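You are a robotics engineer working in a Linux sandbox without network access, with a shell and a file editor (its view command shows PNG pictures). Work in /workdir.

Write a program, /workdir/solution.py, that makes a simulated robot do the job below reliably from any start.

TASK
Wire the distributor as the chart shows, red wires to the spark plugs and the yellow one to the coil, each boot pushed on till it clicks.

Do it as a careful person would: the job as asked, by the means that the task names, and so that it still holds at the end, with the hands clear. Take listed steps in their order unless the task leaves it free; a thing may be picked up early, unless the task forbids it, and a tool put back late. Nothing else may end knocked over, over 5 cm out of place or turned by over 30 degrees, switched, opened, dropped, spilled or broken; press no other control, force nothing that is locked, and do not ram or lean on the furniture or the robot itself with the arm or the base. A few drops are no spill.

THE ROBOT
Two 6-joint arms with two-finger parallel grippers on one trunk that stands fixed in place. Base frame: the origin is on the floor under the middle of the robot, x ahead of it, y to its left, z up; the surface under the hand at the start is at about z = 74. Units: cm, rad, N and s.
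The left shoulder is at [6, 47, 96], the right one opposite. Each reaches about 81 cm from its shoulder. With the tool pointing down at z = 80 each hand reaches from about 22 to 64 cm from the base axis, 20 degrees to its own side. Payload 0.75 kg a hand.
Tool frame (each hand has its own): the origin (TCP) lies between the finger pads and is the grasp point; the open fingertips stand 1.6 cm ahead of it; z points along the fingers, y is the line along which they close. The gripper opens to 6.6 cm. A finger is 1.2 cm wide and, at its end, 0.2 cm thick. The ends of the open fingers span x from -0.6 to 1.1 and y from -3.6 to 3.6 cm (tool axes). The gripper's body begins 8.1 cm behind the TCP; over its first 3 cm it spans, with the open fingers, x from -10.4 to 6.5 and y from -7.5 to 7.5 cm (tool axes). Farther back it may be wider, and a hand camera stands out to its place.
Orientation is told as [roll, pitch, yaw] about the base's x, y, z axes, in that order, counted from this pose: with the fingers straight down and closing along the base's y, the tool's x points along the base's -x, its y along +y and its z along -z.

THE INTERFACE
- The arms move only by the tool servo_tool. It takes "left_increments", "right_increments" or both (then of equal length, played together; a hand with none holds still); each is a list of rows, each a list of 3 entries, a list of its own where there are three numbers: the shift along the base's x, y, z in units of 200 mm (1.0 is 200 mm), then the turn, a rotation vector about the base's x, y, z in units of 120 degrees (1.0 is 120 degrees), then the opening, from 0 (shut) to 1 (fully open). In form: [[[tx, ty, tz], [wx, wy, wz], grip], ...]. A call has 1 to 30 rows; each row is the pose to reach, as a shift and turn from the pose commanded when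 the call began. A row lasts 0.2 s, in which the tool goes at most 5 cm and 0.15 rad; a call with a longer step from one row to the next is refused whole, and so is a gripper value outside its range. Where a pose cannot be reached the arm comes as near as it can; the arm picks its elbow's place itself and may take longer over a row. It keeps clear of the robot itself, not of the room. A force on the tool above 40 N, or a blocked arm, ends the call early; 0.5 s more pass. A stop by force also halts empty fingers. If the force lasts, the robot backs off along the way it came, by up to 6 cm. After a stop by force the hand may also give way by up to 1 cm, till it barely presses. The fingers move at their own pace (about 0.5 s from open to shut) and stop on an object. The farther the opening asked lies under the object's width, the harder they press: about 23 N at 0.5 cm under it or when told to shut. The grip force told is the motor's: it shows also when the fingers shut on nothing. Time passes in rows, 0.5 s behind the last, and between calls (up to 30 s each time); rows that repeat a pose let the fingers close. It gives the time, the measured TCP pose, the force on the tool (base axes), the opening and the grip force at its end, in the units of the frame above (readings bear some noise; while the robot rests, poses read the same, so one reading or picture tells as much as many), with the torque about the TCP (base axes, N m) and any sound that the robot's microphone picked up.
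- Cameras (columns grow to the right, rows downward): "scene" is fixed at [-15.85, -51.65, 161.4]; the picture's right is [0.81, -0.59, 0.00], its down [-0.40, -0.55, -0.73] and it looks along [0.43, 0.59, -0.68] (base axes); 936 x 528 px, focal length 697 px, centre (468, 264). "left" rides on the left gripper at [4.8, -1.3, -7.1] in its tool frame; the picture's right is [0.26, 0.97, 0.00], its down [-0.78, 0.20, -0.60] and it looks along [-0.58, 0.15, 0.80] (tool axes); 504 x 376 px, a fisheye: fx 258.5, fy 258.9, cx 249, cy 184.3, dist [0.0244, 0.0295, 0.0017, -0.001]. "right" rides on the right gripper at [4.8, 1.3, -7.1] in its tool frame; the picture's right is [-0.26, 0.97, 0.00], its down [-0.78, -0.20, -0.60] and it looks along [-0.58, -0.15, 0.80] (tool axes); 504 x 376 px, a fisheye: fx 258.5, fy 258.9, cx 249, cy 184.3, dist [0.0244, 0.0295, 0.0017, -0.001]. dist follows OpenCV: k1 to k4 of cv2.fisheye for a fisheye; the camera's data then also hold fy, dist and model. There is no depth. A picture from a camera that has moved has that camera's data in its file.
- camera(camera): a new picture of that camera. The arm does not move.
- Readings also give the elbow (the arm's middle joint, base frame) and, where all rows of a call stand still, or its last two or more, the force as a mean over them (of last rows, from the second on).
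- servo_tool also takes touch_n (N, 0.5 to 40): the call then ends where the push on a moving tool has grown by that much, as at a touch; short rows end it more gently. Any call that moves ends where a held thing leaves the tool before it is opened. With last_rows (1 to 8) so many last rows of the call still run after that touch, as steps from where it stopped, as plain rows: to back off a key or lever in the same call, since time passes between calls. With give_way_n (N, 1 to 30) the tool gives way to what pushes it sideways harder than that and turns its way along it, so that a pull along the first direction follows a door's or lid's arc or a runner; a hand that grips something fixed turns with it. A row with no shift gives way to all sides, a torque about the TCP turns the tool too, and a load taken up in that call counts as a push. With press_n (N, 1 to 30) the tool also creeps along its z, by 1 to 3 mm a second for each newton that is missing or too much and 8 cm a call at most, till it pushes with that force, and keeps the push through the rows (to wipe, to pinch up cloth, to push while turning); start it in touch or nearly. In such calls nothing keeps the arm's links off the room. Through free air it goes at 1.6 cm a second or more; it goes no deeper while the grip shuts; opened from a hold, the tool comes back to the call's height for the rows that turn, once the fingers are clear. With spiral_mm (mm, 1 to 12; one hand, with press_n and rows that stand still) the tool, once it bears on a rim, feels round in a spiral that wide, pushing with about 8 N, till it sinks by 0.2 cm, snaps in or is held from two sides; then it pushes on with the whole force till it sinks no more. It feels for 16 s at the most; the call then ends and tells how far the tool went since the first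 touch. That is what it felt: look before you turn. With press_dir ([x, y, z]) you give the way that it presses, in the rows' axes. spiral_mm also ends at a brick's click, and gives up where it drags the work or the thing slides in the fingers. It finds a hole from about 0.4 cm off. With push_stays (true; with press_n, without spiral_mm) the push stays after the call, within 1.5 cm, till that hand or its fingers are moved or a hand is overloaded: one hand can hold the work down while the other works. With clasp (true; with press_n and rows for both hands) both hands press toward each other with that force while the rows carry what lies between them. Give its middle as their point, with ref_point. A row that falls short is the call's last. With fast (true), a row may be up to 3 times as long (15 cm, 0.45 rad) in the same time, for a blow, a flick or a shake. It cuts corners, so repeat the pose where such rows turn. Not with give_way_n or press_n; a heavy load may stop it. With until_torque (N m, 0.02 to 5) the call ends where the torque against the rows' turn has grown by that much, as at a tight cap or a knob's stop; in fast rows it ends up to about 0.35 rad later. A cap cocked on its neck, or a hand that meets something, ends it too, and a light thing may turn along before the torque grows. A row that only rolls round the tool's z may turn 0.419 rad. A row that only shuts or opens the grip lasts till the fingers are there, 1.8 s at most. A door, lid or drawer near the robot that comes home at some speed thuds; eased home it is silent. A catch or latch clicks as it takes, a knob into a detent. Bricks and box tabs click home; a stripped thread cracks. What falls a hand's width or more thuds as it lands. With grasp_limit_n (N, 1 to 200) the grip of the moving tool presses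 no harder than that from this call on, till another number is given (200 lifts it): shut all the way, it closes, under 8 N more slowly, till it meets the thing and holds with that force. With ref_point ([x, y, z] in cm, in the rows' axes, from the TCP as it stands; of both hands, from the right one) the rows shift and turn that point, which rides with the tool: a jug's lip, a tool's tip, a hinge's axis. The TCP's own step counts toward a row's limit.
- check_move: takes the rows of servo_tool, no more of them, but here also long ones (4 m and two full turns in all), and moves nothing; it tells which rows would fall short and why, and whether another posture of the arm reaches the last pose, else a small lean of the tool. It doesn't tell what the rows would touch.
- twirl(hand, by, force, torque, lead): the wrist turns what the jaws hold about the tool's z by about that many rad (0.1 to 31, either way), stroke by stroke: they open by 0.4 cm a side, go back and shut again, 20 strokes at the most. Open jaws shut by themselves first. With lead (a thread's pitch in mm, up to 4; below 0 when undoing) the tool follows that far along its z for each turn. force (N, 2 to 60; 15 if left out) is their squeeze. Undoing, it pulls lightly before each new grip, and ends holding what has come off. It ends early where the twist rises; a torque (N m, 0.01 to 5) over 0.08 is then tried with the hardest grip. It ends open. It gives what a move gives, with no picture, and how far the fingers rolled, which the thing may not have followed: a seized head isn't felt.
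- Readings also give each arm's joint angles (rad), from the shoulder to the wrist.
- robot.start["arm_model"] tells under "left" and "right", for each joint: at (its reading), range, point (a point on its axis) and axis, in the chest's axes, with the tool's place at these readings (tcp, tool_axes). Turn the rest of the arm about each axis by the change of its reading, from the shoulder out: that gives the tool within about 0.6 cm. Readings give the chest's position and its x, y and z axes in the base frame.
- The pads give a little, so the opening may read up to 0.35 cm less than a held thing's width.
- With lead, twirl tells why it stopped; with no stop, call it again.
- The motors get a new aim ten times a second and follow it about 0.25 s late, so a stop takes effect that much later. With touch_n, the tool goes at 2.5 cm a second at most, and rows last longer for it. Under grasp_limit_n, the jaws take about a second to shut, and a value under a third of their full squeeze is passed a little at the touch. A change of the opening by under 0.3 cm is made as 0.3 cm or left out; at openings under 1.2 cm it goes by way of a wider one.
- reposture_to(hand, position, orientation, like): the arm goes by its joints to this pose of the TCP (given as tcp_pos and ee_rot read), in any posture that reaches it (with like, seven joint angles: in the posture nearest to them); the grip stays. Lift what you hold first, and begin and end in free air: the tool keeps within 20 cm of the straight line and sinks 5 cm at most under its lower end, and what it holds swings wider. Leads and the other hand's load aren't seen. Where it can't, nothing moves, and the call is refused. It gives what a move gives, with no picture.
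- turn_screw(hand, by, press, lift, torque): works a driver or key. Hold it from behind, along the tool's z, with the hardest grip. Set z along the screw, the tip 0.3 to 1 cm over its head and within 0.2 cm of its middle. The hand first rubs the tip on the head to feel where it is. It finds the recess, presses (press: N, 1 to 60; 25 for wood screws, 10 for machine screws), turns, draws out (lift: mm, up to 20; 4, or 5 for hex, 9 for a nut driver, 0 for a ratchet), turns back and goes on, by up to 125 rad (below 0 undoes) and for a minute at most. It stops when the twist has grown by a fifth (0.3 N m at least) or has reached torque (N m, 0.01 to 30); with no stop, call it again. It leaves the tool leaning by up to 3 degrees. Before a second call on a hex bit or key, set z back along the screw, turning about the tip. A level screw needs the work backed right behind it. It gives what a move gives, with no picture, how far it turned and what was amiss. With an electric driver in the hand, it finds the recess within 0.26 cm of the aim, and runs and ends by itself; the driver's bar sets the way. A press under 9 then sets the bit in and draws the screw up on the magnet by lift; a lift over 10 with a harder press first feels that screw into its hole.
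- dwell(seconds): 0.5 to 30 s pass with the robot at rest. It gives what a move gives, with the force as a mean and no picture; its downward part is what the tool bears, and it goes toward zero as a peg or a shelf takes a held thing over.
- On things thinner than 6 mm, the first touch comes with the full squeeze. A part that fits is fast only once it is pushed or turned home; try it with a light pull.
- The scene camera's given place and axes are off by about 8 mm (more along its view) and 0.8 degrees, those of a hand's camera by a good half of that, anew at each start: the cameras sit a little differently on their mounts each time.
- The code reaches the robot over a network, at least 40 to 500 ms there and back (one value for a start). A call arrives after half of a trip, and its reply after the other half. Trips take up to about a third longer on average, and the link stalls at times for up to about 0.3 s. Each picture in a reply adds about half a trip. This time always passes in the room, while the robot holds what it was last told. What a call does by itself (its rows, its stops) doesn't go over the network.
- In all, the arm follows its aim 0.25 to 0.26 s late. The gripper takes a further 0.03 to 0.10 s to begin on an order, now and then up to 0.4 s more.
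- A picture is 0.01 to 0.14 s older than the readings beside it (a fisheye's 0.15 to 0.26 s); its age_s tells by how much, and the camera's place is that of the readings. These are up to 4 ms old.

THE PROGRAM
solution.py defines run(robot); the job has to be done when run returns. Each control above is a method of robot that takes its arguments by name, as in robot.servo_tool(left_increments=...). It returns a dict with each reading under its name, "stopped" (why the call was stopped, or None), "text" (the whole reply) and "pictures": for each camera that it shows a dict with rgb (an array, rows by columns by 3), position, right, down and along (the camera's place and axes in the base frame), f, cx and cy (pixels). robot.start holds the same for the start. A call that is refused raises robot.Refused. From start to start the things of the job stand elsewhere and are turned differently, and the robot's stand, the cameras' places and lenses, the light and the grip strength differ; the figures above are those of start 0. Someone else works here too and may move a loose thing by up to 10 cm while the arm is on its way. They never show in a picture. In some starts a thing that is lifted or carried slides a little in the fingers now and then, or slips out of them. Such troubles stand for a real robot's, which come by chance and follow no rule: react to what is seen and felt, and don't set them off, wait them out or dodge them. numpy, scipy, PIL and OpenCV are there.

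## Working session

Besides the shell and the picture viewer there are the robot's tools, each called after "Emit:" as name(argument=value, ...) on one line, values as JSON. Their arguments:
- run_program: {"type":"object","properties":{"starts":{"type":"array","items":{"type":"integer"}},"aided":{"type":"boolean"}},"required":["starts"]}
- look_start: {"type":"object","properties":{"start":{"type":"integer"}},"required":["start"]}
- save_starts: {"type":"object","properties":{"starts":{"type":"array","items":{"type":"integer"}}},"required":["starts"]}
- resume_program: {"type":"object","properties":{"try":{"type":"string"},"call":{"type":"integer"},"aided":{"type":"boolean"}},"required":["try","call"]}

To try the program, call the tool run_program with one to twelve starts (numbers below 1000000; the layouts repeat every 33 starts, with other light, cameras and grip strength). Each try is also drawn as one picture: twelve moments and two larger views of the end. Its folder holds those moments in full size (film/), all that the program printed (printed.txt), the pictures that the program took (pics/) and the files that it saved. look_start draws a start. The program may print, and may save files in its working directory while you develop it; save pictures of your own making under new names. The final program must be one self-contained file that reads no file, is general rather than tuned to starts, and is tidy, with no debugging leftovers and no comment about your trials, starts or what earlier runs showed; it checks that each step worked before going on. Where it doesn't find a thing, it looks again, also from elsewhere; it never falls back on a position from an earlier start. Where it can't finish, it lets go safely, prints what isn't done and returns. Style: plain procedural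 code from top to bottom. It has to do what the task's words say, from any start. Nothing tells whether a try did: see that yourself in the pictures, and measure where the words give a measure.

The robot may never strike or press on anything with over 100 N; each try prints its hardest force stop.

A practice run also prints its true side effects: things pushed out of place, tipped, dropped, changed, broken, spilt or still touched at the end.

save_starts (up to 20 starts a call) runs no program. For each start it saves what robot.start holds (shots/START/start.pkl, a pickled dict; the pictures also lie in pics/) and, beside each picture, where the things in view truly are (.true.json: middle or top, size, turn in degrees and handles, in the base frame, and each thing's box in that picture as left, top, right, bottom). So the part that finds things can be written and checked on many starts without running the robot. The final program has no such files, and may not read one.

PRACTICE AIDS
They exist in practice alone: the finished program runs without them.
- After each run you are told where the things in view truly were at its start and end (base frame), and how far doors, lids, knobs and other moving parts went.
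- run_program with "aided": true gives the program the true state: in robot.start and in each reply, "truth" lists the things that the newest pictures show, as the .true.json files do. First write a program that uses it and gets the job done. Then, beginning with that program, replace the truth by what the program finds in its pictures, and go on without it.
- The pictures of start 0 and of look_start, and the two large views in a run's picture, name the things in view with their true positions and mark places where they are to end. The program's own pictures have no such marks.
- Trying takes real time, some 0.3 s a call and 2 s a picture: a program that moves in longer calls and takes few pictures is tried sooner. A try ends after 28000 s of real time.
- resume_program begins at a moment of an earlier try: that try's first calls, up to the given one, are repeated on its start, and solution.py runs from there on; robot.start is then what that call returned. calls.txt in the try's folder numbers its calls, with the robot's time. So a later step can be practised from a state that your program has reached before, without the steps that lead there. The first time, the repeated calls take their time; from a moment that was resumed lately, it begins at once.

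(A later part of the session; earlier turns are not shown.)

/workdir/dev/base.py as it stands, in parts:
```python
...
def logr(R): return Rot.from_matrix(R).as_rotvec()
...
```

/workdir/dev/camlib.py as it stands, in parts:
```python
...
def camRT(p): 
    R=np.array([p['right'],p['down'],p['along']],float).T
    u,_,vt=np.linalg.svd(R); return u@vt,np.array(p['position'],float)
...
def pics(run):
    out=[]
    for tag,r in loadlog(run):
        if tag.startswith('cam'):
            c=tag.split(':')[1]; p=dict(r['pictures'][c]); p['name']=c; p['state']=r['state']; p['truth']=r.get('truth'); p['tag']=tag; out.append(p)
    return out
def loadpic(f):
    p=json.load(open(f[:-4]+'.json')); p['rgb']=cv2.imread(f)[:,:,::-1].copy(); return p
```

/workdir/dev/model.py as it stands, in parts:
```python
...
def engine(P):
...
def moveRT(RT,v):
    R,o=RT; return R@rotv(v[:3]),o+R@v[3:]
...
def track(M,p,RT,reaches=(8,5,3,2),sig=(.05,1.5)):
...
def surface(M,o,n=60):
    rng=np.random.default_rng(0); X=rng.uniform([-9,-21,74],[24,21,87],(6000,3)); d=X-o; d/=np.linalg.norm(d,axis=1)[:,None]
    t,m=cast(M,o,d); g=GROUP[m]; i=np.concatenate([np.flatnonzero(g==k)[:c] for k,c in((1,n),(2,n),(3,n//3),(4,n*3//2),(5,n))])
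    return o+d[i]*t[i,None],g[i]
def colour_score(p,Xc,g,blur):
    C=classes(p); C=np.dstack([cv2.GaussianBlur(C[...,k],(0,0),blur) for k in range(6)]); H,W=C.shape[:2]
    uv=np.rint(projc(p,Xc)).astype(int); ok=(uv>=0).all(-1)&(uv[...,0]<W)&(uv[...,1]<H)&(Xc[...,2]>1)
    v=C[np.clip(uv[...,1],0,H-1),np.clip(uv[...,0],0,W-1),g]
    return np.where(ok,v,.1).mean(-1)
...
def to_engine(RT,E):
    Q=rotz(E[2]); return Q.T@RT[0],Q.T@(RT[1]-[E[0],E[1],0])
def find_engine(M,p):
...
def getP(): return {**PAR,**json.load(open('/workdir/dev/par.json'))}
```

View /workdir/v/a.png

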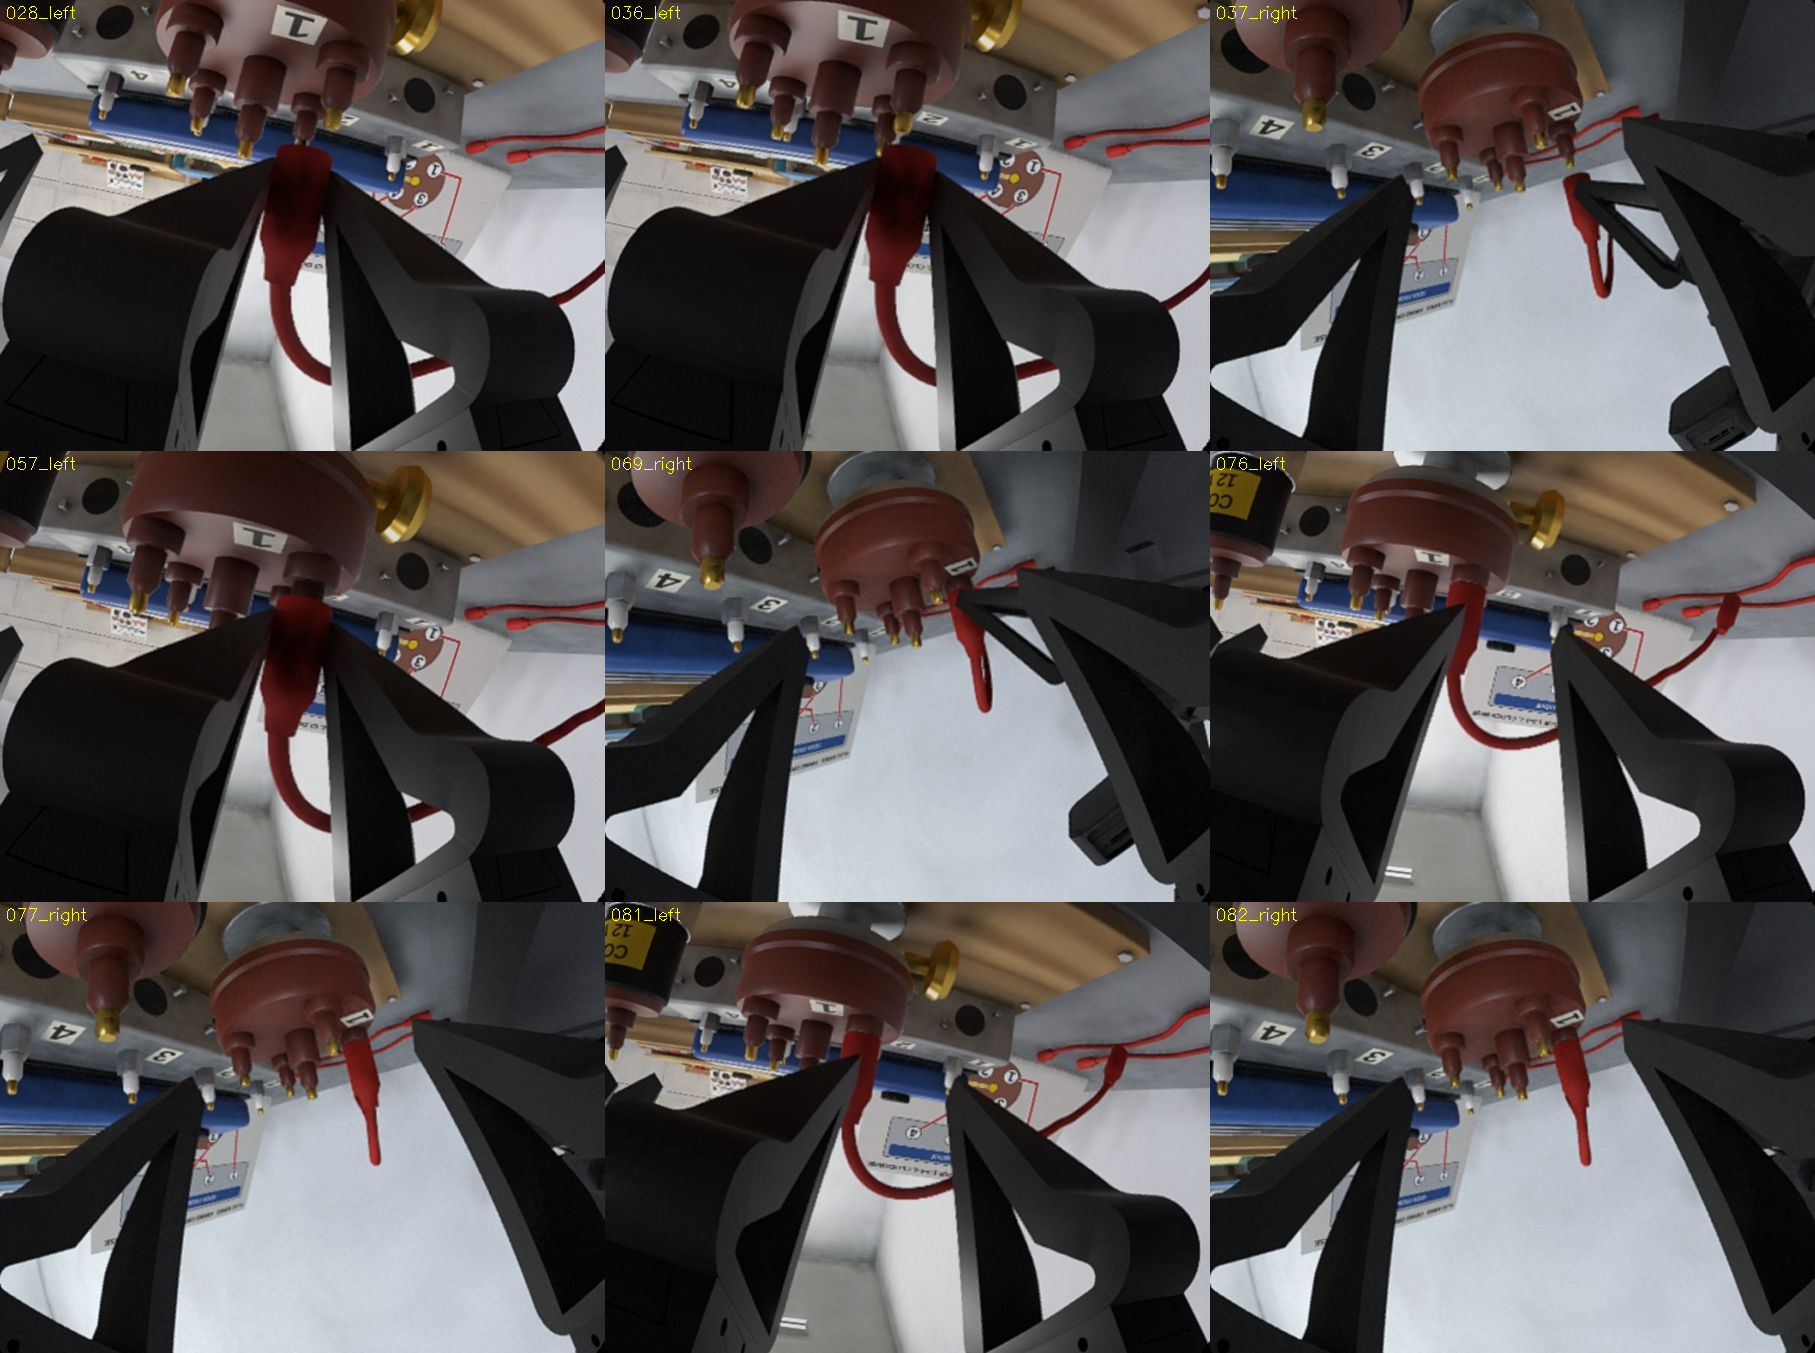

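View /workdir/runs/009_start0/film.png

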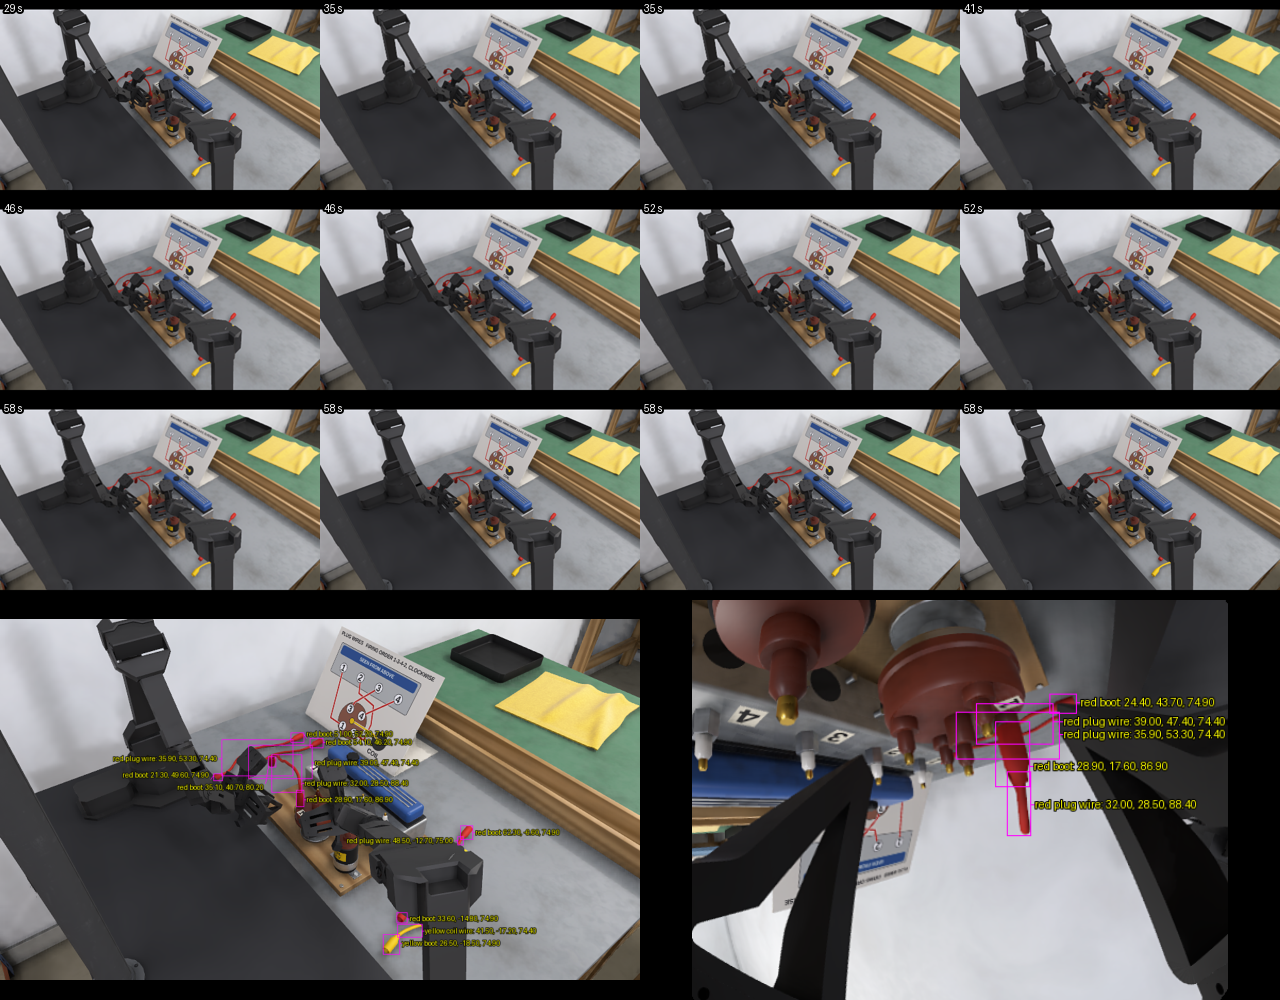

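```bash
cd /workdir; cat dev/fitdims.py; cat dev/t3.py; cat dev/ba.py | head -60; ls -la dev; python - <<'E'
import json
t=json.load(open('shots/3/pics/000_scene.true.json')); print(json.dumps(t)[:1500])
E
```

```text
from model import *
import sys
V=pickle.load(open('views.pkl','rb')) if os.path.exists('views.pkl') else None
P=json.load(open('par.json')) if os.path.exists('par.json') else {}
P={**PAR,**P}; P={k:P[k] for k in PAR}
if V is None:
    RT=pickle.load(open('rt0.pkl','rb')); V=[[f'/workdir/runs/004_start0/pics/{k}.png',v] for k,v in RT.items()]
pic=[loadpic(v[0]) for v in V]
fixed={'pd','seat'}|set(sys.argv[2:]); keys=[k for k in P if k not in fixed]; P0=dict(P)
for reach in eval(sys.argv[1]):
    M=engine(P); Ms=[engine({**P,k:P[k]+1e-3}) for k in keys]
    H=np.eye(len(keys))/.4**2; b=-H@np.array([P[k]-P0[k] for k in keys]); st=[]; tot=[]
    for v,p in zip(V,pic):
        v[1],info=track(M,p,v[1],(reach,)); e=info['e']; r=info['r']; c=reach*.5
        W=info['w']/(1+(r/c)**2)**2/(c*c)
        J,u=pose_jac(p,v[1],e['X'],e['n'])
        X0=outline(M,v[1][1],e['cn'])[0][e['idx']] ; u0=proj(p,X0,v[1]); K=np.zeros((len(r),len(keys)))
        # dependence of each edge point on each dimension
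        Xa=outline(M,v[1][1],e['cn'])[0]
        for i,Mk in enumerate(Ms):
            ch=np.flatnonzero(np.abs(np.c_[Mk['a'],Mk['u'],Mk['L'],Mk['r0'],Mk['r1']]-np.c_[M['a'],M['u'],M['L'],M['r0'],M['r1']]).max(1)>1e-9)
            cb=np.flatnonzero(np.abs(np.c_[Mk['lo'],Mk['hi']]-np.c_[M['lo'],M['hi']]).max(1)>1e-9)
            sub={k:Mk[k][ch] for k in('a','u','L','r0','r1')}; sub['lo']=Mk['lo'][cb]; sub['hi']=Mk['hi'][cb]
            nC=len(M['L']); ids=[4*c+j for c in ch for j in range(4)]+[4*nC+12*c+j for c in cb for j in range(12)]
            if not ids: continue
            stt=np.r_[0,np.cumsum(e['cn'])]; Xk=Xa.copy(); Xk[np.concatenate([np.arange(stt[j],stt[j+1]) for j in ids])]=outline(sub,v[1][1],[e['cn'][j] for j in ids])[0]
            K[:,i]=((proj(p,Xk[e['idx']],v[1])-u0)*e['n']).sum(1)/1e-3
        A=np.linalg.inv((J.T*W)@J+1e-3*np.eye(6)); Bm=(K.T*W)@J
        H+=(K.T*W)@K-Bm@A@Bm.T; b+=(K.T*W)@r-Bm@A@((J.T*W)@r); st.append((A,Bm,(J.T*W)@r)); tot.append((info['good'].sum(),(info['w']>0).sum(),len(r),np.sqrt(np.mean(r[info['good']]**2))))
    d=np.linalg.solve(H,b)
    for k,x in zip(keys,d): P[k]+=x
    for v,(A,Bm,g) in zip(V,st): v[1]=moveRT(v[1],A@(g-Bm.T@d))
    print(reach,np.mean(tot,0),np.abs(d).max())
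sd=dict(zip(keys,np.sqrt(np.diag(np.linalg.inv(H)))))
print(' '.join('%s=%.2f%s'%(k,P[k],'?' if sd.get(k,0)>.1 else '') for k in P))
json.dump(P,open('par.json','w')); pickle.dump(V,open('views.pkl','wb'))
from model import *
P=getP(); P.update(lx=10.3,ly=2.6,lw=1.15); json.dump(P,open('par.json','w')); M=engine(P)
V=pickle.load(open('views.pkl','rb'))[:9]
for s in range(40):
    f=f'/workdir/shots/{s}/pics/000_scene.png'; p=loadpic(f); t=time.time(); E,sc=find_engine(M,p); t=time.time()-t
    RT0=to_engine(camRT(p),E); RT,info=track(M,p,RT0,(5,4,3,2),(.02,2))
    g=info['good'].sum(); print(s,np.r_[E[:2],np.degrees(E[2])],'%.2f'%sc,g,(info['w']>0).sum(),len(info['w']),'%.1f'%t,end=' | ' if s%2==0 else '\n')
    if g>.45*len(info['w']) and g>200: V.append([f,RT])
pickle.dump(V,open('views.pkl','wb')); print(len(V))
from camlib import *
from scipy.optimize import least_squares
d='/workdir/runs/004_start0/pics/'
# rough clicks in montage coordinates
tiles={'003_left':(1,0),'006_left':(2,0),'008_left':(3,0),'010_left':(0,1),'013_left':(1,1),'015_left':(2,1),'018_left':(3,1),'020_left':(0,2),'023_left':(1,2),'025_left':(2,2),'028_left':(3,2),'031_right':(1,3),'034_right':(2,3),'036_right':(3,3),'039_right':(0,4),'041_right':(1,4)}
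C={'006_left':dict(CO=(1096,74),T2=(1204,28),TC=(1246,58),T1=(1282,20),T4=(1219,90),T3=(1290,82),P4=(1143,180),P3=(1212,176),P2=(1289,172),P1=(1366,168)),
'015_left':dict(CO=(1128,478),T2=(1277,430),TC=(1320,477),T1=(1363,434),T4=(1276,497),T3=(1346,498),P4=(1182,551),P3=(1258,552),P1=(1421,552)),
'025_left':dict(T2=(1249,894),TC=(1302,934),T1=(1358,904),T4=(1267,920),P4=(1201,921),P1=(1424,941)),
'010_left':dict(CO=(187,438),TC=(352,415),T4=(312,448),T3=(379,440),P4=(233,554),P3=(309,535),P2=(387,519),P1=(455,508)),
'020_left':dict(P1=(329,848),P2=(267,904),P3=(232,937),P4=(214,955)),
'013_left':dict(CO=(646,405),P4=(713,530),P3=(801,493),P2=(883,463),P1=(945,441)),
'003_left':dict(CO=(645,15),T2=(743,18),TC=(772,37),T4=(741,55),T3=(791,66),P4=(634,122),P3=(703,134),P2=(774,150)),
'034_right':dict(CO=(1296,1170),P4=(1236,1273),P3=(1299,1298),P2=(1349,1319)),
'039_right':dict(CO=(315,1610),P4=(228,1665),P3=(284,1679),P2=(324,1689)),
}
P={k:loadpic(d+k+'.png') for k in tiles}
def brass(rgb):
    f=rgb.astype(np.float32); r,g,b=f[...,0],f[...,1],f[...,2]
    return (g-b)/(g+b+30)
obs={}
for k,c in C.items():
    for n,(x,y) in c.items():
        uv=np.array([x/.9861-504*tiles[k][0],y/.9861-376*tiles[k][1]])
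        B=brass(P[k]['rgb'])
        for it in range(4):
            yy,xx=np.mgrid[:376,:504]; rad=9 if k in('025_left',) else 6
            m=np.hypot(xx-uv[0],yy-uv[1])<rad; w=np.clip(B-.17,0,.1)*m
            if w.sum()<.1: break
            uv=np.array([(w*xx).sum(),(w*yy).sum()])/w.sum()
        obs[k,n]=uv
names=sorted({n for k,n in obs}); ks=list(C)
X0=np.array([tri([camRT(P[k])[1] for k in ks if (k,n) in obs],[rays(P[k],obs[k,n]) for k in ks if (k,n) in obs]) for n in names])
def RTs(x):
    out={}
    for i,k in enumerate(ks):
        R,T=camRT(P[k]); v=x[30+6*i:36+6*i]; out[k]=(R@rotv(v[:3]),T+R@v[3:])
    return out
def res(x):
    X=x[:30].reshape(10,3); rt=RTs(x)
    r=[proj(P[k],X[names.index(n)],rt[k])-uv for (k,n),uv in obs.items()]
    v=x[30:].reshape(-1,6)
    return np.r_[np.ravel(r)/.5,v[:,:3].ravel()/.05,v[:,3:].ravel()/.8]
s=least_squares(res,np.r_[X0.ravel(),np.zeros(6*len(ks))],loss='soft_l1')
X=s.x[:30].reshape(10,3)
for n,x,x0 in zip(names,X,X0): print(n,x,x0)
print(np.abs(s.fun[:2*len(obs)]).mean()*.5,[(k,np.round(s.fun[2*i:2*i+2]*.5,1)) for i,k in enumerate(obs) if np.abs(s.fun[2*i:2*i+2]).max()>2.4])
for i,k in enumerate(ks): v=s.x[30+6*i:36+6*i]; print(k,np.degrees(v[:3]),v[3:])
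G=dict(zip(names,X)); ey=unit(G['P1']-G['P4']); 
ez=unit(np.cross(ey,np.mean([G[t] for t in('T1','T2')],0)-np.mean([G[t] for t in('T3','T4')],0))); ex=np.cross(ey,ez)
o=np.mean([G[t] for t in('T1','T2','T3','T4')],0); print(ex,ey,ez,o)
for n in names: print(n,np.array([ex,ey,ez])@(G[n]-o))
pickle.dump((G,RTs(s.x),obs),open('/workdir/dev/ba.pkl','wb'))
total 104
drwxr-xr-x 2 agent agent  4096 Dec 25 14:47 .
drwxr-xr-x 8 agent agent  4096 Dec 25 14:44 ..
-rw-r--r-- 1 agent agent  5279 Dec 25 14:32 ba.pkl
-rw-r--r-- 1 agent agent  3229 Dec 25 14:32 ba.py
-rw-r--r-- 1 agent agent  4218 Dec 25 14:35 base.py
-rw-r--r-- 1 agent agent  1975 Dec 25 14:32 camlib.py
-rw-r--r-- 1 agent agent  1114 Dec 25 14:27 e1.py
-rw-r--r-- 1 agent agent   973 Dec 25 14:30 e2.py
-rw-r--r-- 1 agent agent  1445 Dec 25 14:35 e3.py
-rw-r--r-- 1 agent agent  1054 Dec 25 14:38 e4.py
-rw-r--r-- 1 agent agent   984 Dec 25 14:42 e5.py
-rw-r--r-- 1 agent agent  2454 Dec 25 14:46 fitdims.py
-rw-r--r-- 1 agent agent 11518 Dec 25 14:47 model.py
-rw-r--r-- 1 agent agent   539 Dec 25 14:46 ov.py
-rw-r--r-- 1 agent agent  2089 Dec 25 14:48 par.json
-rw-r--r-- 1 agent agent  1663 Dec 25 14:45 rt0.pkl
-rw-r--r-- 1 agent agent  1983 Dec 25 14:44 t1.py
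-rw-r--r-- 1 agent agent   871 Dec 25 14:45 t2.py
-rw-r--r-- 1 agent agent   621 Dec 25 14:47 t3.py
-rw-r--r-- 1 agent agent 10149 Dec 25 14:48 views.pkl
{"time_s": 0.0, "things": [{"name": "red plug wire", "centre": [37.9, 40.7, 74.4], "corners": [[24.7, 39.6, 74.9], [50.6, 37.0, 74.9], [50.6, 37.0, 74.9], [24.7, 39.6, 74.9]], "top_z": 74.9, "box": [364, 198, 437, 293]}, {"name": "red boot", "centre": [22.9, 39.8, 74.9], "size": [1.8, 1.8, 4.2], "yaw": -96.0, "tilt": 90, "foot_top_z": [74.0, 75.8], "box": [349, 291, 367, 311]}, {"name": "red boot", "centre": [52.5, 36.8, 74.9], "size": [1.8, 1.8, 4.2], "yaw": -96.0, "tilt": 90, "foot_top_z": [74.0, 75.8], "box": [434, 182, 450, 200]}, {"name": "red plug wire", "centre": [36.0, 46.1, 74.4], "corners": [[23.0, 44.0, 74.9], [23.0, 44.0, 74.9], [49.0, 43.4, 74.9], [49.0, 43.4, 74.9]], "top_z": 74.9, "box": [341, 192, 408, 291]}, {"name": "red boot", "centre": [21.1, 44.0, 74.9], "size": [1.8, 1.8, 4.2], "yaw": -91.0, "tilt": 90, "foot_top_z": [74.0, 75.8], "box": [327, 289, 344, 309]}, {"name": "red boot", "centre": [50.9, 43.4, 74.9], "size": [1.8, 1.8, 4.2], "yaw": -91.0, "tilt": 90, "foot_top_z": [74.0, 75.8], "box": [405, 175, 420, 194]}, {"name": "red plug wire", "centre": [36.5, 55.3, 74.4], "corners": [[23.3, 54.0, 74.9], [49.2, 51.9, 74.9], [49.2, 51.9, 74.9], [23.3, 54.0, 74.9]], "top_z": 74.9, "box": [301, 175, 375, 268]}, {"name": "red boot", "centre": [21.4, 54.1, 74.9], "size": [1.8, 1.8, 4.2], "yaw": -95.0, "tilt": 90, "foot_top_z": [74.0, 75.8], "box": [286, 266, 304, 286]}, {"name": "red boot", "centre": [51.1, 51.7, 74.9], "size": [1.8, 1.8, 4.2], "yaw": -95.0, "
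```

```bash
cd /workdir; python - <<'E'
import pickle,numpy as np,json
np.set_printoptions(precision=3,suppress=True,linewidth=170)
for s in (0,5):
    st=pickle.load(open(f'shots/{s}/start.pkl','rb'))
    print(st.keys()); print(st['chest position'])
    for h in('left','right'):
        m=st['arm_model'][h]
        for k,v in m.items(): print(h,k,np.array(v).tolist() if not isinstance(v,str) else v)
E
cd dev; python - <<'E'
from model import *
M=engine(getP()); out={}
for s in range(33):
    p=loadpic(f'/workdir/shots/{s}/pics/000_scene.png'); E,sc=find_engine(M,p)
    B=[]
    for c in('scene','left','right'):
        for t in json.load(open(f'/workdir/shots/{s}/pics/000_{c}.true.json'))['things']:
            if 'boot' in t['name'] and (t['name'][0],t['centre'][:2],t['yaw']) not in B: B.append((t['name'][0],t['centre'][:2],t['yaw']))
    st=pickle.load(open(f'/workdir/shots/{s}/start.pkl','rb'))
    out[s]=(E,B)
    print(s,np.round(E[:2],0),np.round(np.degrees(E[2])),len(B),' '.join('%s(%.0f,%.0f|%d)'%(b[0],*b[1],b[2]+90) for b in sorted(B,key=lambda b:-b[1][1]) if b[1][0]<46),np.round(st['chest position'],0))
pickle.dump(out,open('lay.pkl','wb'))
E
```

```text
dict_keys(['stopped', 'text', 't', 'left_tcp_pos', 'left_ee_rot', 'left_contact_force', 'left_ft_torque', 'left_width', 'left_gripper_force', 'left_joint angles', 'left_elbow', 'right_tcp_pos', 'right_ee_rot', 'right_contact_force', 'right_ft_torque', 'right_width', 'right_gripper_force', 'right_joint angles', 'right_elbow', 'chest position', 'chest axes', 'pictures', 'arm_model'])
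[-0.02, -0.0, 96.02]
left at [0.18762, -0.13806, 0.0, 1.79385, -0.00017, 1.49749, 0.18675]
left range [[-3.05433, 3.05433], [-1.81514, 1.22173], [0.0, 0.0], [0.03491, 3.10669], [-3.05433, 3.05433], [-1.8326, 2.19911], [-3.05433, 3.05433]]
left point [[6.0, 47.0, -4.8], [6.0, 47.0, 0.0], [6.0, 47.0, 0.0], [7.74, 46.67, 30.53], [27.32, 42.95, 28.84], [37.11, 41.09, 27.99], [36.99, 41.12, 17.52]]
left axis [[0.0, 0.0, -1.0], [0.1866, 0.9824, 0.0], [0.0, 0.0, 0.0], [0.1866, 0.9824, 0.0], [-0.9789, 0.1859, 0.0848], [0.1866, 0.9824, 0.0003], [0.0114, -0.0024, 0.9999]]
left slides [False, False, False, False, False, False, False]
left tcp [36.89, 41.14, 8.02]
left tool_axes [[-0.9999, 0.0001, 0.0106], [0.0002, 1.0, 0.0024], [-0.0106, 0.0024, -0.9999]]
right at [-0.00175, -0.06824, 0.0, 1.7291, -0.00227, 1.48981, -0.00314]
right range [[-3.05433, 3.05433], [-1.81514, 1.22173], [0.0, 0.0], [0.03491, 3.10669], [-3.05433, 3.05433], [-1.8326, 2.19911], [-3.05433, 3.05433]]
right point [[6.0, -47.0, -4.8], [6.0, -47.0, 0.0], [6.0, -47.0, 0.0], [9.89, -47.01, 30.34], [29.81, -47.04, 28.54], [39.77, -47.06, 27.64], [39.68, -47.08, 17.16]]
right axis [[0.0, 0.0, 1.0], [0.0018, 1.0, 0.0], [0.0, 0.0, 0.0], [0.0018, 1.0, 0.0], [0.9959, -0.0018, -0.0899], [0.0016, 1.0, -0.0023], [-0.009, -0.0022, -1.0]]
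right slides [False, False, False, False, False, False, False]
right tcp [39.6, -47.11, 7.67]
right tool_axes [[-1.0, -0.0008, 0.0082], [-0.0008, 1.0, -0.0022], [-0.0082, -0.0022, -1.0]]
dict_keys(['stopped', 'text', 't', 'left_tcp_pos', 'left_ee_rot', 'left_contact_force', 'left_ft_torque', 'left_width', 'left_gripper_force', 'left_joint angles', 'left_elbow', 'right_tcp_pos', 'right_ee_rot', 'right_contact_force', 'right_ft_torque', 'right_width', 'right_gripper_force', 'right_joint angles', 'right_elbow', 'chest position', 'chest axes', 'pictures', 'arm_model'])
[-0.01, 0.0, 95.99]
left at [0.10001, -0.03979, 0.0, 1.63694, -0.00244, 1.55561, 0.09809]
left range [[-3.05433, 3.05433], [-1.81514, 1.22173], [0.0, 0.0], [0.03491, 3.10669], [-3.05433, 3.05433], [-1.8326, 2.19911], [-3.05433, 3.05433]]
left point [[6.0, 47.0, -4.8], [6.0, 47.0, 0.0], [6.0, 47.0, 0.0], [10.73, 46.53, 30.21], [30.63, 44.53, 29.68], [40.57, 43.53, 29.42], [40.46, 43.57, 18.95]]
left axis [[0.0, 0.0, -1.0], [0.0998, 0.995, 0.0], [0.0, 0.0, 0.0], [0.0998, 0.995, 0.0], [-0.9947, 0.0997, 0.0264], [0.0998, 0.995, 0.0024], [0.011, -0.0036, 0.9999]]
left slides [False, False, False, False, False, False, False]
left tcp [40.36, 43.6, 9.45]
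left tool_axes [[-0.9999, 0.0011, 0.0102], [0.0012, 1.0, 0.0035], [-0.0102, 0.0036, -0.9999]]
right at [1.10759, 0.71698, 0.0, 0.44785, -0.00035, 1.99142, 1.10444]
right range [[-3.05433, 3.05433], [-1.81514, 1.22173], [0.0, 0.0], [0.03491, 3.10669], [-3.05433, 3.05433], [-1.8326, 2.19911], [-3.05433, 3.05433]]
right point [[6.0, -47.0, -4.81], [6.0, -47.0, 0.0], [6.0, -47.0, 0.0], [16.81, -25.35, 18.7], [25.02, -8.91, 26.6], [29.13, -0.69, 30.55], [29.06, -0.83, 20.07]]
right axis [[0.0, 0.0, 1.0], [-0.8947, 0.4468, 0.0], [0.0, 0.0, 0.0], [-0.8947, 0.4468, 0.0], [0.4104, 0.822, 0.3949], [-0.8946, 0.4469, -0.0003], [-0.0063, -0.0133, -0.9999]]
right slides [False, False, False, False, False, False, False]
right tcp [29.01, -0.95, 10.57]
right tool_axes [[-1.0, -0.0022, 0.0055], [-0.0023, 0.9999, -0.0133], [-0.0055, -0.0133, -0.9999]]
0 [30. 14.] -0.0 10 r(21,50|5) r(24,44|5) r(25,39|3) r(34,-15|16) y(26,-18|14) [-0. -0. 96.]
1 [29.  0.] -2.0 10 r(26,40|-7) r(25,27|-2) r(28,22|-10) r(33,-25|11) y(28,-38|18) [ 0.  0. 96.]
2 [36. 11.] 2.0 10 r(28,42|3) r(27,33|13) r(26,28|6) r(34,-11|5) y(27,-17|-14) [-0. -0. 96.]
3 [31. 17.] -0.0 10 r(21,54|-5) r(21,44|-1) r(23,40|-6) r(29,-8|1) y(23,-24|21) [-0.  0. 96.]
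4 [41. 10.] -0.0 10 r(34,47|10) r(32,41|-6) r(34,34|-5) r(39,-11|-5) y(35,-17|-2) [-0. -0. 96.]
5 [30.  9.] 2.0 10 r(20,51|-6) r(21,39|4) r(21,35|-7) r(22,-12|1) y(25,-28|19) [-0.  0. 96.]
6 [37. 10.] -0.0 10 r(27,46|15) r(27,40|-2) r(26,34|0) r(38,-14|10) y(28,-18|-8) [-0.  0. 96.]
7 [32. 17.] -0.0 10 r(22,55|1) r(21,46|2) r(20,37|6) r(23,-10|0) y(22,-19|6) [-0. -0. 96.]
8 [42. 11.] -0.0 10 r(34,54|-21) r(32,37|3) r(30,33|4) r(32,-14|4) y(34,-25|18) [-0. -0. 96.]
9 [41.  6.] -2.0 10 r(30,40|-7) r(30,35|-5) r(31,26|0) r(30,-16|-5) y(31,-32|13) [-0.  0. 96.]
10 [38. 12.] -2.0 10 r(26,51|-13) r(29,42|-5) r(29,34|-5) r(31,-11|-9) y(26,-23|0) [ 0. -0. 96.]
11 [35. 11.] -0.0 10 r(27,46|4) r(26,41|-6) r(30,35|-5) r(36,-11|-3) y(28,-25|18) [-0. -0. 96.]
12 [37.  4.] 2.0 10 r(26,43|7) r(27,35|-2) r(27,28|-5) r(40,-18|-5) y(33,-33|175) [-0. -0. 96.]
13 [39. -1.] -0.0 10 r(33,36|-12) r(25,27|2) r(34,22|-8) r(32,-21|8) y(42,-33|24) [ 0.  0. 96.]
14 [36. 17.] -0.0 10 r(26,56|-9) r(27,45|-1) r(26,35|9) r(26,-10|2) y(31,-22|16) [ 0.  0. 96.]
15 [41.  0.] -2.0 10 r(33,39|1) r(32,30|-5) r(34,25|-3) r(42,-24|19) y(41,-31|15) [ 0.  0. 96.]
16 [42.  4.] -0.0 10 r(34,41|6) r(30,32|4) r(34,27|5) r(39,-20|2) y(40,-28|8) [-0.  0. 96.]
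17 [34.  8.] -0.0 10 r(31,54|-17) r(32,40|-2) r(25,35|1) y(27,-14|-4) r(33,-16|4) [-0.  0. 96.]
18 [32. 11.] -0.0 10 r(25,49|-10) r(24,37|0) r(20,34|0) r(33,-13|20) y(21,-18|-5) [-0. -0. 96.]
19 [35. 11.] 2.0 10 r(28,51|-7) r(28,42|-6) r(27,35|-8) r(41,-15|4) y(32,-21|1) [-0.  0. 96.]
20 [36. 11.] -0.0 10 r(29,51|-10) r(27,40|1) r(26,31|8) r(33,-13|-1) y(28,-17|-7) [ 0.  0. 96.]
21 [37. -2.] -0.0 10 r(33,37|13) r(35,32|-21) r(25,21|7) r(32,-22|-1) y(28,-33|7) [-0.  0. 96.]
22 [40.  7.] -0.0 10 r(35,42|15) r(32,34|1) r(38,30|-6) r(41,-17|2) y(41,-28|-3) [-0. -0. 96.]
23 [30.  5.] -0.0 10 r(23,41|8) r(22,36|-3) r(23,28|0) r(30,-14|-2) y(39,-30|217) [ 0.  0. 96.]
24 [30. 10.] -0.0 10 r(26,44|2) r(24,40|-4) r(22,34|-4) r(23,-14|-4) y(26,-19|-4) [-0. -0. 96.]
25 [34. 17.] -0.0 10 r(29,52|-4) r(26,44|2) r(29,36|4) r(34,-10|3) y(29,-19|12) [ 0.  0. 96.]
26 [32. 10.] -2.0 10 r(21,50|-14) r(22,41|-8) r(23,33|-5) r(33,-12|-14) y(21,-17|-12) [ 0. -0. 96.]
27 [36.  9.] -2.0 10 r(27,52|-13) r(25,39|-1) r(26,28|11) r(27,-14|-1) y(42,-26|20) [ 0.  0. 96.]
28 [32. -1.] -0.0 10 r(22,36|10) r(22,30|1) r(20,18|11) r(30,-22|-7) y(22,-30|6) [ 0.  0. 96.]
29 [46.  0.] -0.0 10 r(32,34|18) r(30,28|2) r(30,21|2) y(30,-16|-20) r(30,-27|13) [ 0.  0. 96.]
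30 [38. 10.] -0.0 10 r(28,42|7) r(26,37|2) r(25,32|4) r(28,-14|6) y(33,-19|-13) [ 0.  0. 96.]
31 [42. -2.] -2.0 10 r(32,43|-10) r(32,31|-6) r(32,24|-2) r(38,-24|5) y(33,-34|5) [-0.  0. 96.]
32 [34.  1.] -0.0 10 r(36,43|-20) r(33,22|-4) r(26,20|9) r(33,-23|-3) y(36,-31|5) [ 0. -0. 96.]
```

```bash
cd /workdir/dev; cat > t4.py <<'E'
from model import *
from scipy.optimize import least_squares
M=engine(getP()); E=np.array([31.5,15.0,0.])
out=[]
st=pickle.load(open('/workdir/shots/0/start.pkl','rb'))
for run in('004','008','009'):
  for p in pics(run):
    if p['name']=='scene': continue
    h=p['name']; q=np.array(p['state'][h+'_joint angles'])[[0,1,3,4,5,6]]
    if out and out[-1]['h']==h and np.abs(out[-1]['q']-q).max()<.03: continue
    RT0=to_engine(camRT(p),E); best=None
    X,g=surface(M,RT0[1])
    cands=[moveRT(RT0,np.array([a,b,0,0,0,0])) for a in np.arange(-.12,.121,.02) for b in np.arange(-.12,.121,.02)]
    S=colour_score(p,np.array([(X-c[1])@c[0] for c in cands]),g,2); RT=cands[S.argmax()]
    RT,info=track(M,p,RT,(10,8,5,3,2)); n=info['good'].sum()
    d=np.r_[np.degrees(logr(RT[0]@RT0[0].T)),RT[1]-RT0[1]]
    print(run,h,q,n,len(info['w']),d)
    if n>.4*len(info['w']) and n>150: out.append(dict(h=h,q=q,RT=RT,RT0=RT0,state=p['state'],H=info['H']))
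pickle.dump(out,open('cal0.pkl','wb'))
E
python t4.py
```

```text
004 left [0.73 0.68 0.64 0.18 2.02 0.8 ] 654 899 [ 0.54  2.03 -0.03  0.39  0.48  0.15]
004 left [0.87 0.29 1.41 0.01 1.47 0.52] 827 1166 [0.63 2.19 0.81 0.43 0.36 0.08]
004 left [0.67 0.27 1.48 0.01 1.4  0.14] 719 1083 [0.18 1.94 0.87 0.21 0.32 0.03]
004 left [ 0.98  0.45  1.18 -0.01  1.49  0.46] 775 1119 [0.89 2.06 0.79 0.45 0.41 0.06]
004 left [0.89 0.96 0.27 0.02 2.05 0.24] 779 985 [ 1.79  2.61  0.15  0.2   0.74 -0.49]
004 left [ 1.15  0.14  1.79 -0.31  0.99  0.93] 741 1127 [ 1.06  1.72  1.65  0.51  0.46 -0.11]
004 left [ 0.71 -0.12  2.17  0.21  0.77 -0.46] 720 1231 [-0.05  2.06  1.    0.23  0.26 -0.14]
004 left [ 0.33  0.01  2.11  0.53  0.86 -1.38] 768 1214 [-1.38  1.75  0.65  0.2   0.11 -0.24]
004 left [0.64 0.95 0.3  0.03 2.13 0.12] 574 919 [ 0.93  2.68  0.02  0.08  0.71 -0.43]
004 left [ 1.35  0.09  2.32 -1.29  0.56  1.91] 587 990 [ 0.41 -0.14  2.71  1.02  0.44 -0.12]
004 left [0.29 0.2  1.29 0.14 2.05 0.33] 312 748 [-0.52  2.11  0.2   0.38  0.32  0.17]
004 right [0.82 0.65 0.68 0.08 1.97 0.5 ] 378 905 [ 2.98 -0.88 -0.74  0.45  0.05 -0.85]
004 right [1.01 0.67 0.75 0.   1.72 0.31] 802 1063 [ 3.03 -0.21 -0.67  0.51  0.55 -0.63]
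004 right [ 0.75  0.4   1.52  0.25  1.   -0.76] 730 984 [ 2.92 -0.46 -1.71  0.39  1.04 -0.32]
004 right [ 1.09  0.23  1.71 -0.14  0.87  0.28] 651 1001 [ 3.22  0.11 -0.92  0.53  0.81 -0.24]
004 right [ 0.95  0.93  0.31 -0.01  1.81  0.08] 716 921 [ 5.84 -2.24 -0.36  0.8   0.79  0.82]
004 right [ 0.55  0.17  2.16  1.22  0.61 -1.82] 433 648 [ 0.72 -0.58 -3.09  0.55  0.5   0.16]
004 right [ 0.76  0.18  1.41  0.63  1.06 -0.99] 415 456 [ 3.08  0.16 -1.83  0.38  0.96  0.22]
004 right [ 0.51 -0.03  1.51  0.7   1.29 -1.13] 371 454 [ 3.09 -0.26 -1.77  0.41  0.94  0.18]
008 left [ 1.43  0.21  2.23 -1.24  1.04  2.3 ] 524 813 [ 0.48 -0.1   2.66  0.96  0.61  0.01]
008 right [ 1.14  0.45  1.71  0.55  0.24 -0.65] 505 785 [ 2.68 -0.14 -2.36  0.62  0.93  0.33]
008 left [ 1.42  0.2   2.26 -1.25  1.03  2.3 ] 513 813 [ 0.61 -0.15  2.7   0.96  0.57 -0.03]
008 left [ 1.41  0.22  2.26 -1.27  1.01  2.34] 482 807 [ 0.41 -0.17  2.7   0.96  0.56  0.01]
008 left [ 1.41  0.25  2.27 -1.3   1.    2.38] 448 788 [ 0.32 -0.36  2.61  0.93  0.59  0.13]
008 left [ 1.42  0.27  2.27 -1.32  1.    2.42] 401 739 [ 0.36 -0.36  2.63  0.94  0.6   0.03]
008 left [ 1.42  0.29  2.27 -1.34  1.01  2.45] 417 729 [ 0.32 -0.49  2.58  0.95  0.6  -0.  ]
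008 right [ 1.14  0.45  1.71  0.54  0.24 -0.65] 475 785 [ 2.67 -0.12 -2.3   0.57  0.93  0.34]
008 left [ 1.41  0.33  2.28 -1.35  0.98  2.48] 295 680 [ 0.32 -0.54  2.72  1.02  0.51  0.01]
008 left [ 1.57  0.24  2.29 -1.18  1.1   2.39] 439 719 [ 0.5  -0.34  2.61  0.99  0.51 -0.  ]
008 right [ 1.14  0.45  1.71  0.54  0.24 -0.65] 471 791 [ 2.72 -0.16 -2.3   0.61  0.92  0.29]
009 left [ 1.43  0.21  2.23 -1.24  1.04  2.3 ] 520 811 [ 0.47 -0.12  2.65  0.94  0.57 -0.04]
009 right [ 1.14  0.45  1.71  0.55  0.24 -0.65] 493 785 [ 2.64 -0.15 -2.35  0.62  0.93  0.32]
009 left [ 1.42  0.2   2.26 -1.25  1.03  2.3 ] 515 828 [ 0.51 -0.15  2.66  0.92  0.58 -0.04]
009 left [ 1.42  0.21  2.26 -1.26  1.02  2.33] 494 816 [ 0.47 -0.19  2.79  0.94  0.53  0.02]
009 left [ 1.43  0.24  2.27 -1.28  1.02  2.37] 463 797 [ 0.38 -0.31  2.62  0.91  0.58  0.01]
009 left [ 1.43  0.26  2.28 -1.3   1.01  2.4 ] 431 743 [ 0.35 -0.43  2.79  1.03  0.6   0.02]
009 left [ 1.43  0.27  2.29 -1.33  1.    2.44] 420 730 [ 0.39 -0.39  2.59  0.97  0.59  0.03]
009 left [ 1.43  0.29  2.29 -1.35  1.    2.48] 380 693 [ 0.23 -0.55  2.61  0.98  0.57  0.05]
009 left [ 1.43  0.3   2.31 -1.39  1.    2.53] 362 682 [ 0.16 -0.65  2.58  0.98  0.57  0.02]
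009 right [ 1.14  0.45  1.71  0.54  0.24 -0.65] 474 787 [ 2.72 -0.17 -2.36  0.61  0.91  0.31]
009 left [ 1.44  0.3   2.31 -1.39  1.    2.51] 360 686 [ 0.21 -0.57  2.59  1.05  0.54  0.02]
009 left [ 1.43  0.3   2.31 -1.35  0.99  2.5 ] 335 707 [ 0.33 -0.5   2.68  1.03  0.53  0.03]
009 left [ 1.59  0.21  2.32 -1.15  1.1   2.4 ] 441 715 [ 0.53 -0.39  2.6   0.97  0.52 -0.  ]
009 right [ 1.14  0.45  1.71  0.54  0.24 -0.65] 475 793 [ 2.7  -0.18 -2.32  0.63  0.91  0.31]
009 left [ 1.59  0.21  2.32 -1.15  1.1   2.4 ] 460 725 [ 0.51 -0.39  2.57  0.93  0.58 -0.01]
009 right [ 1.14  0.45  1.71  0.54  0.24 -0.65] 488 793 [ 2.66 -0.1  -2.34  0.63  0.94  0.32]
```

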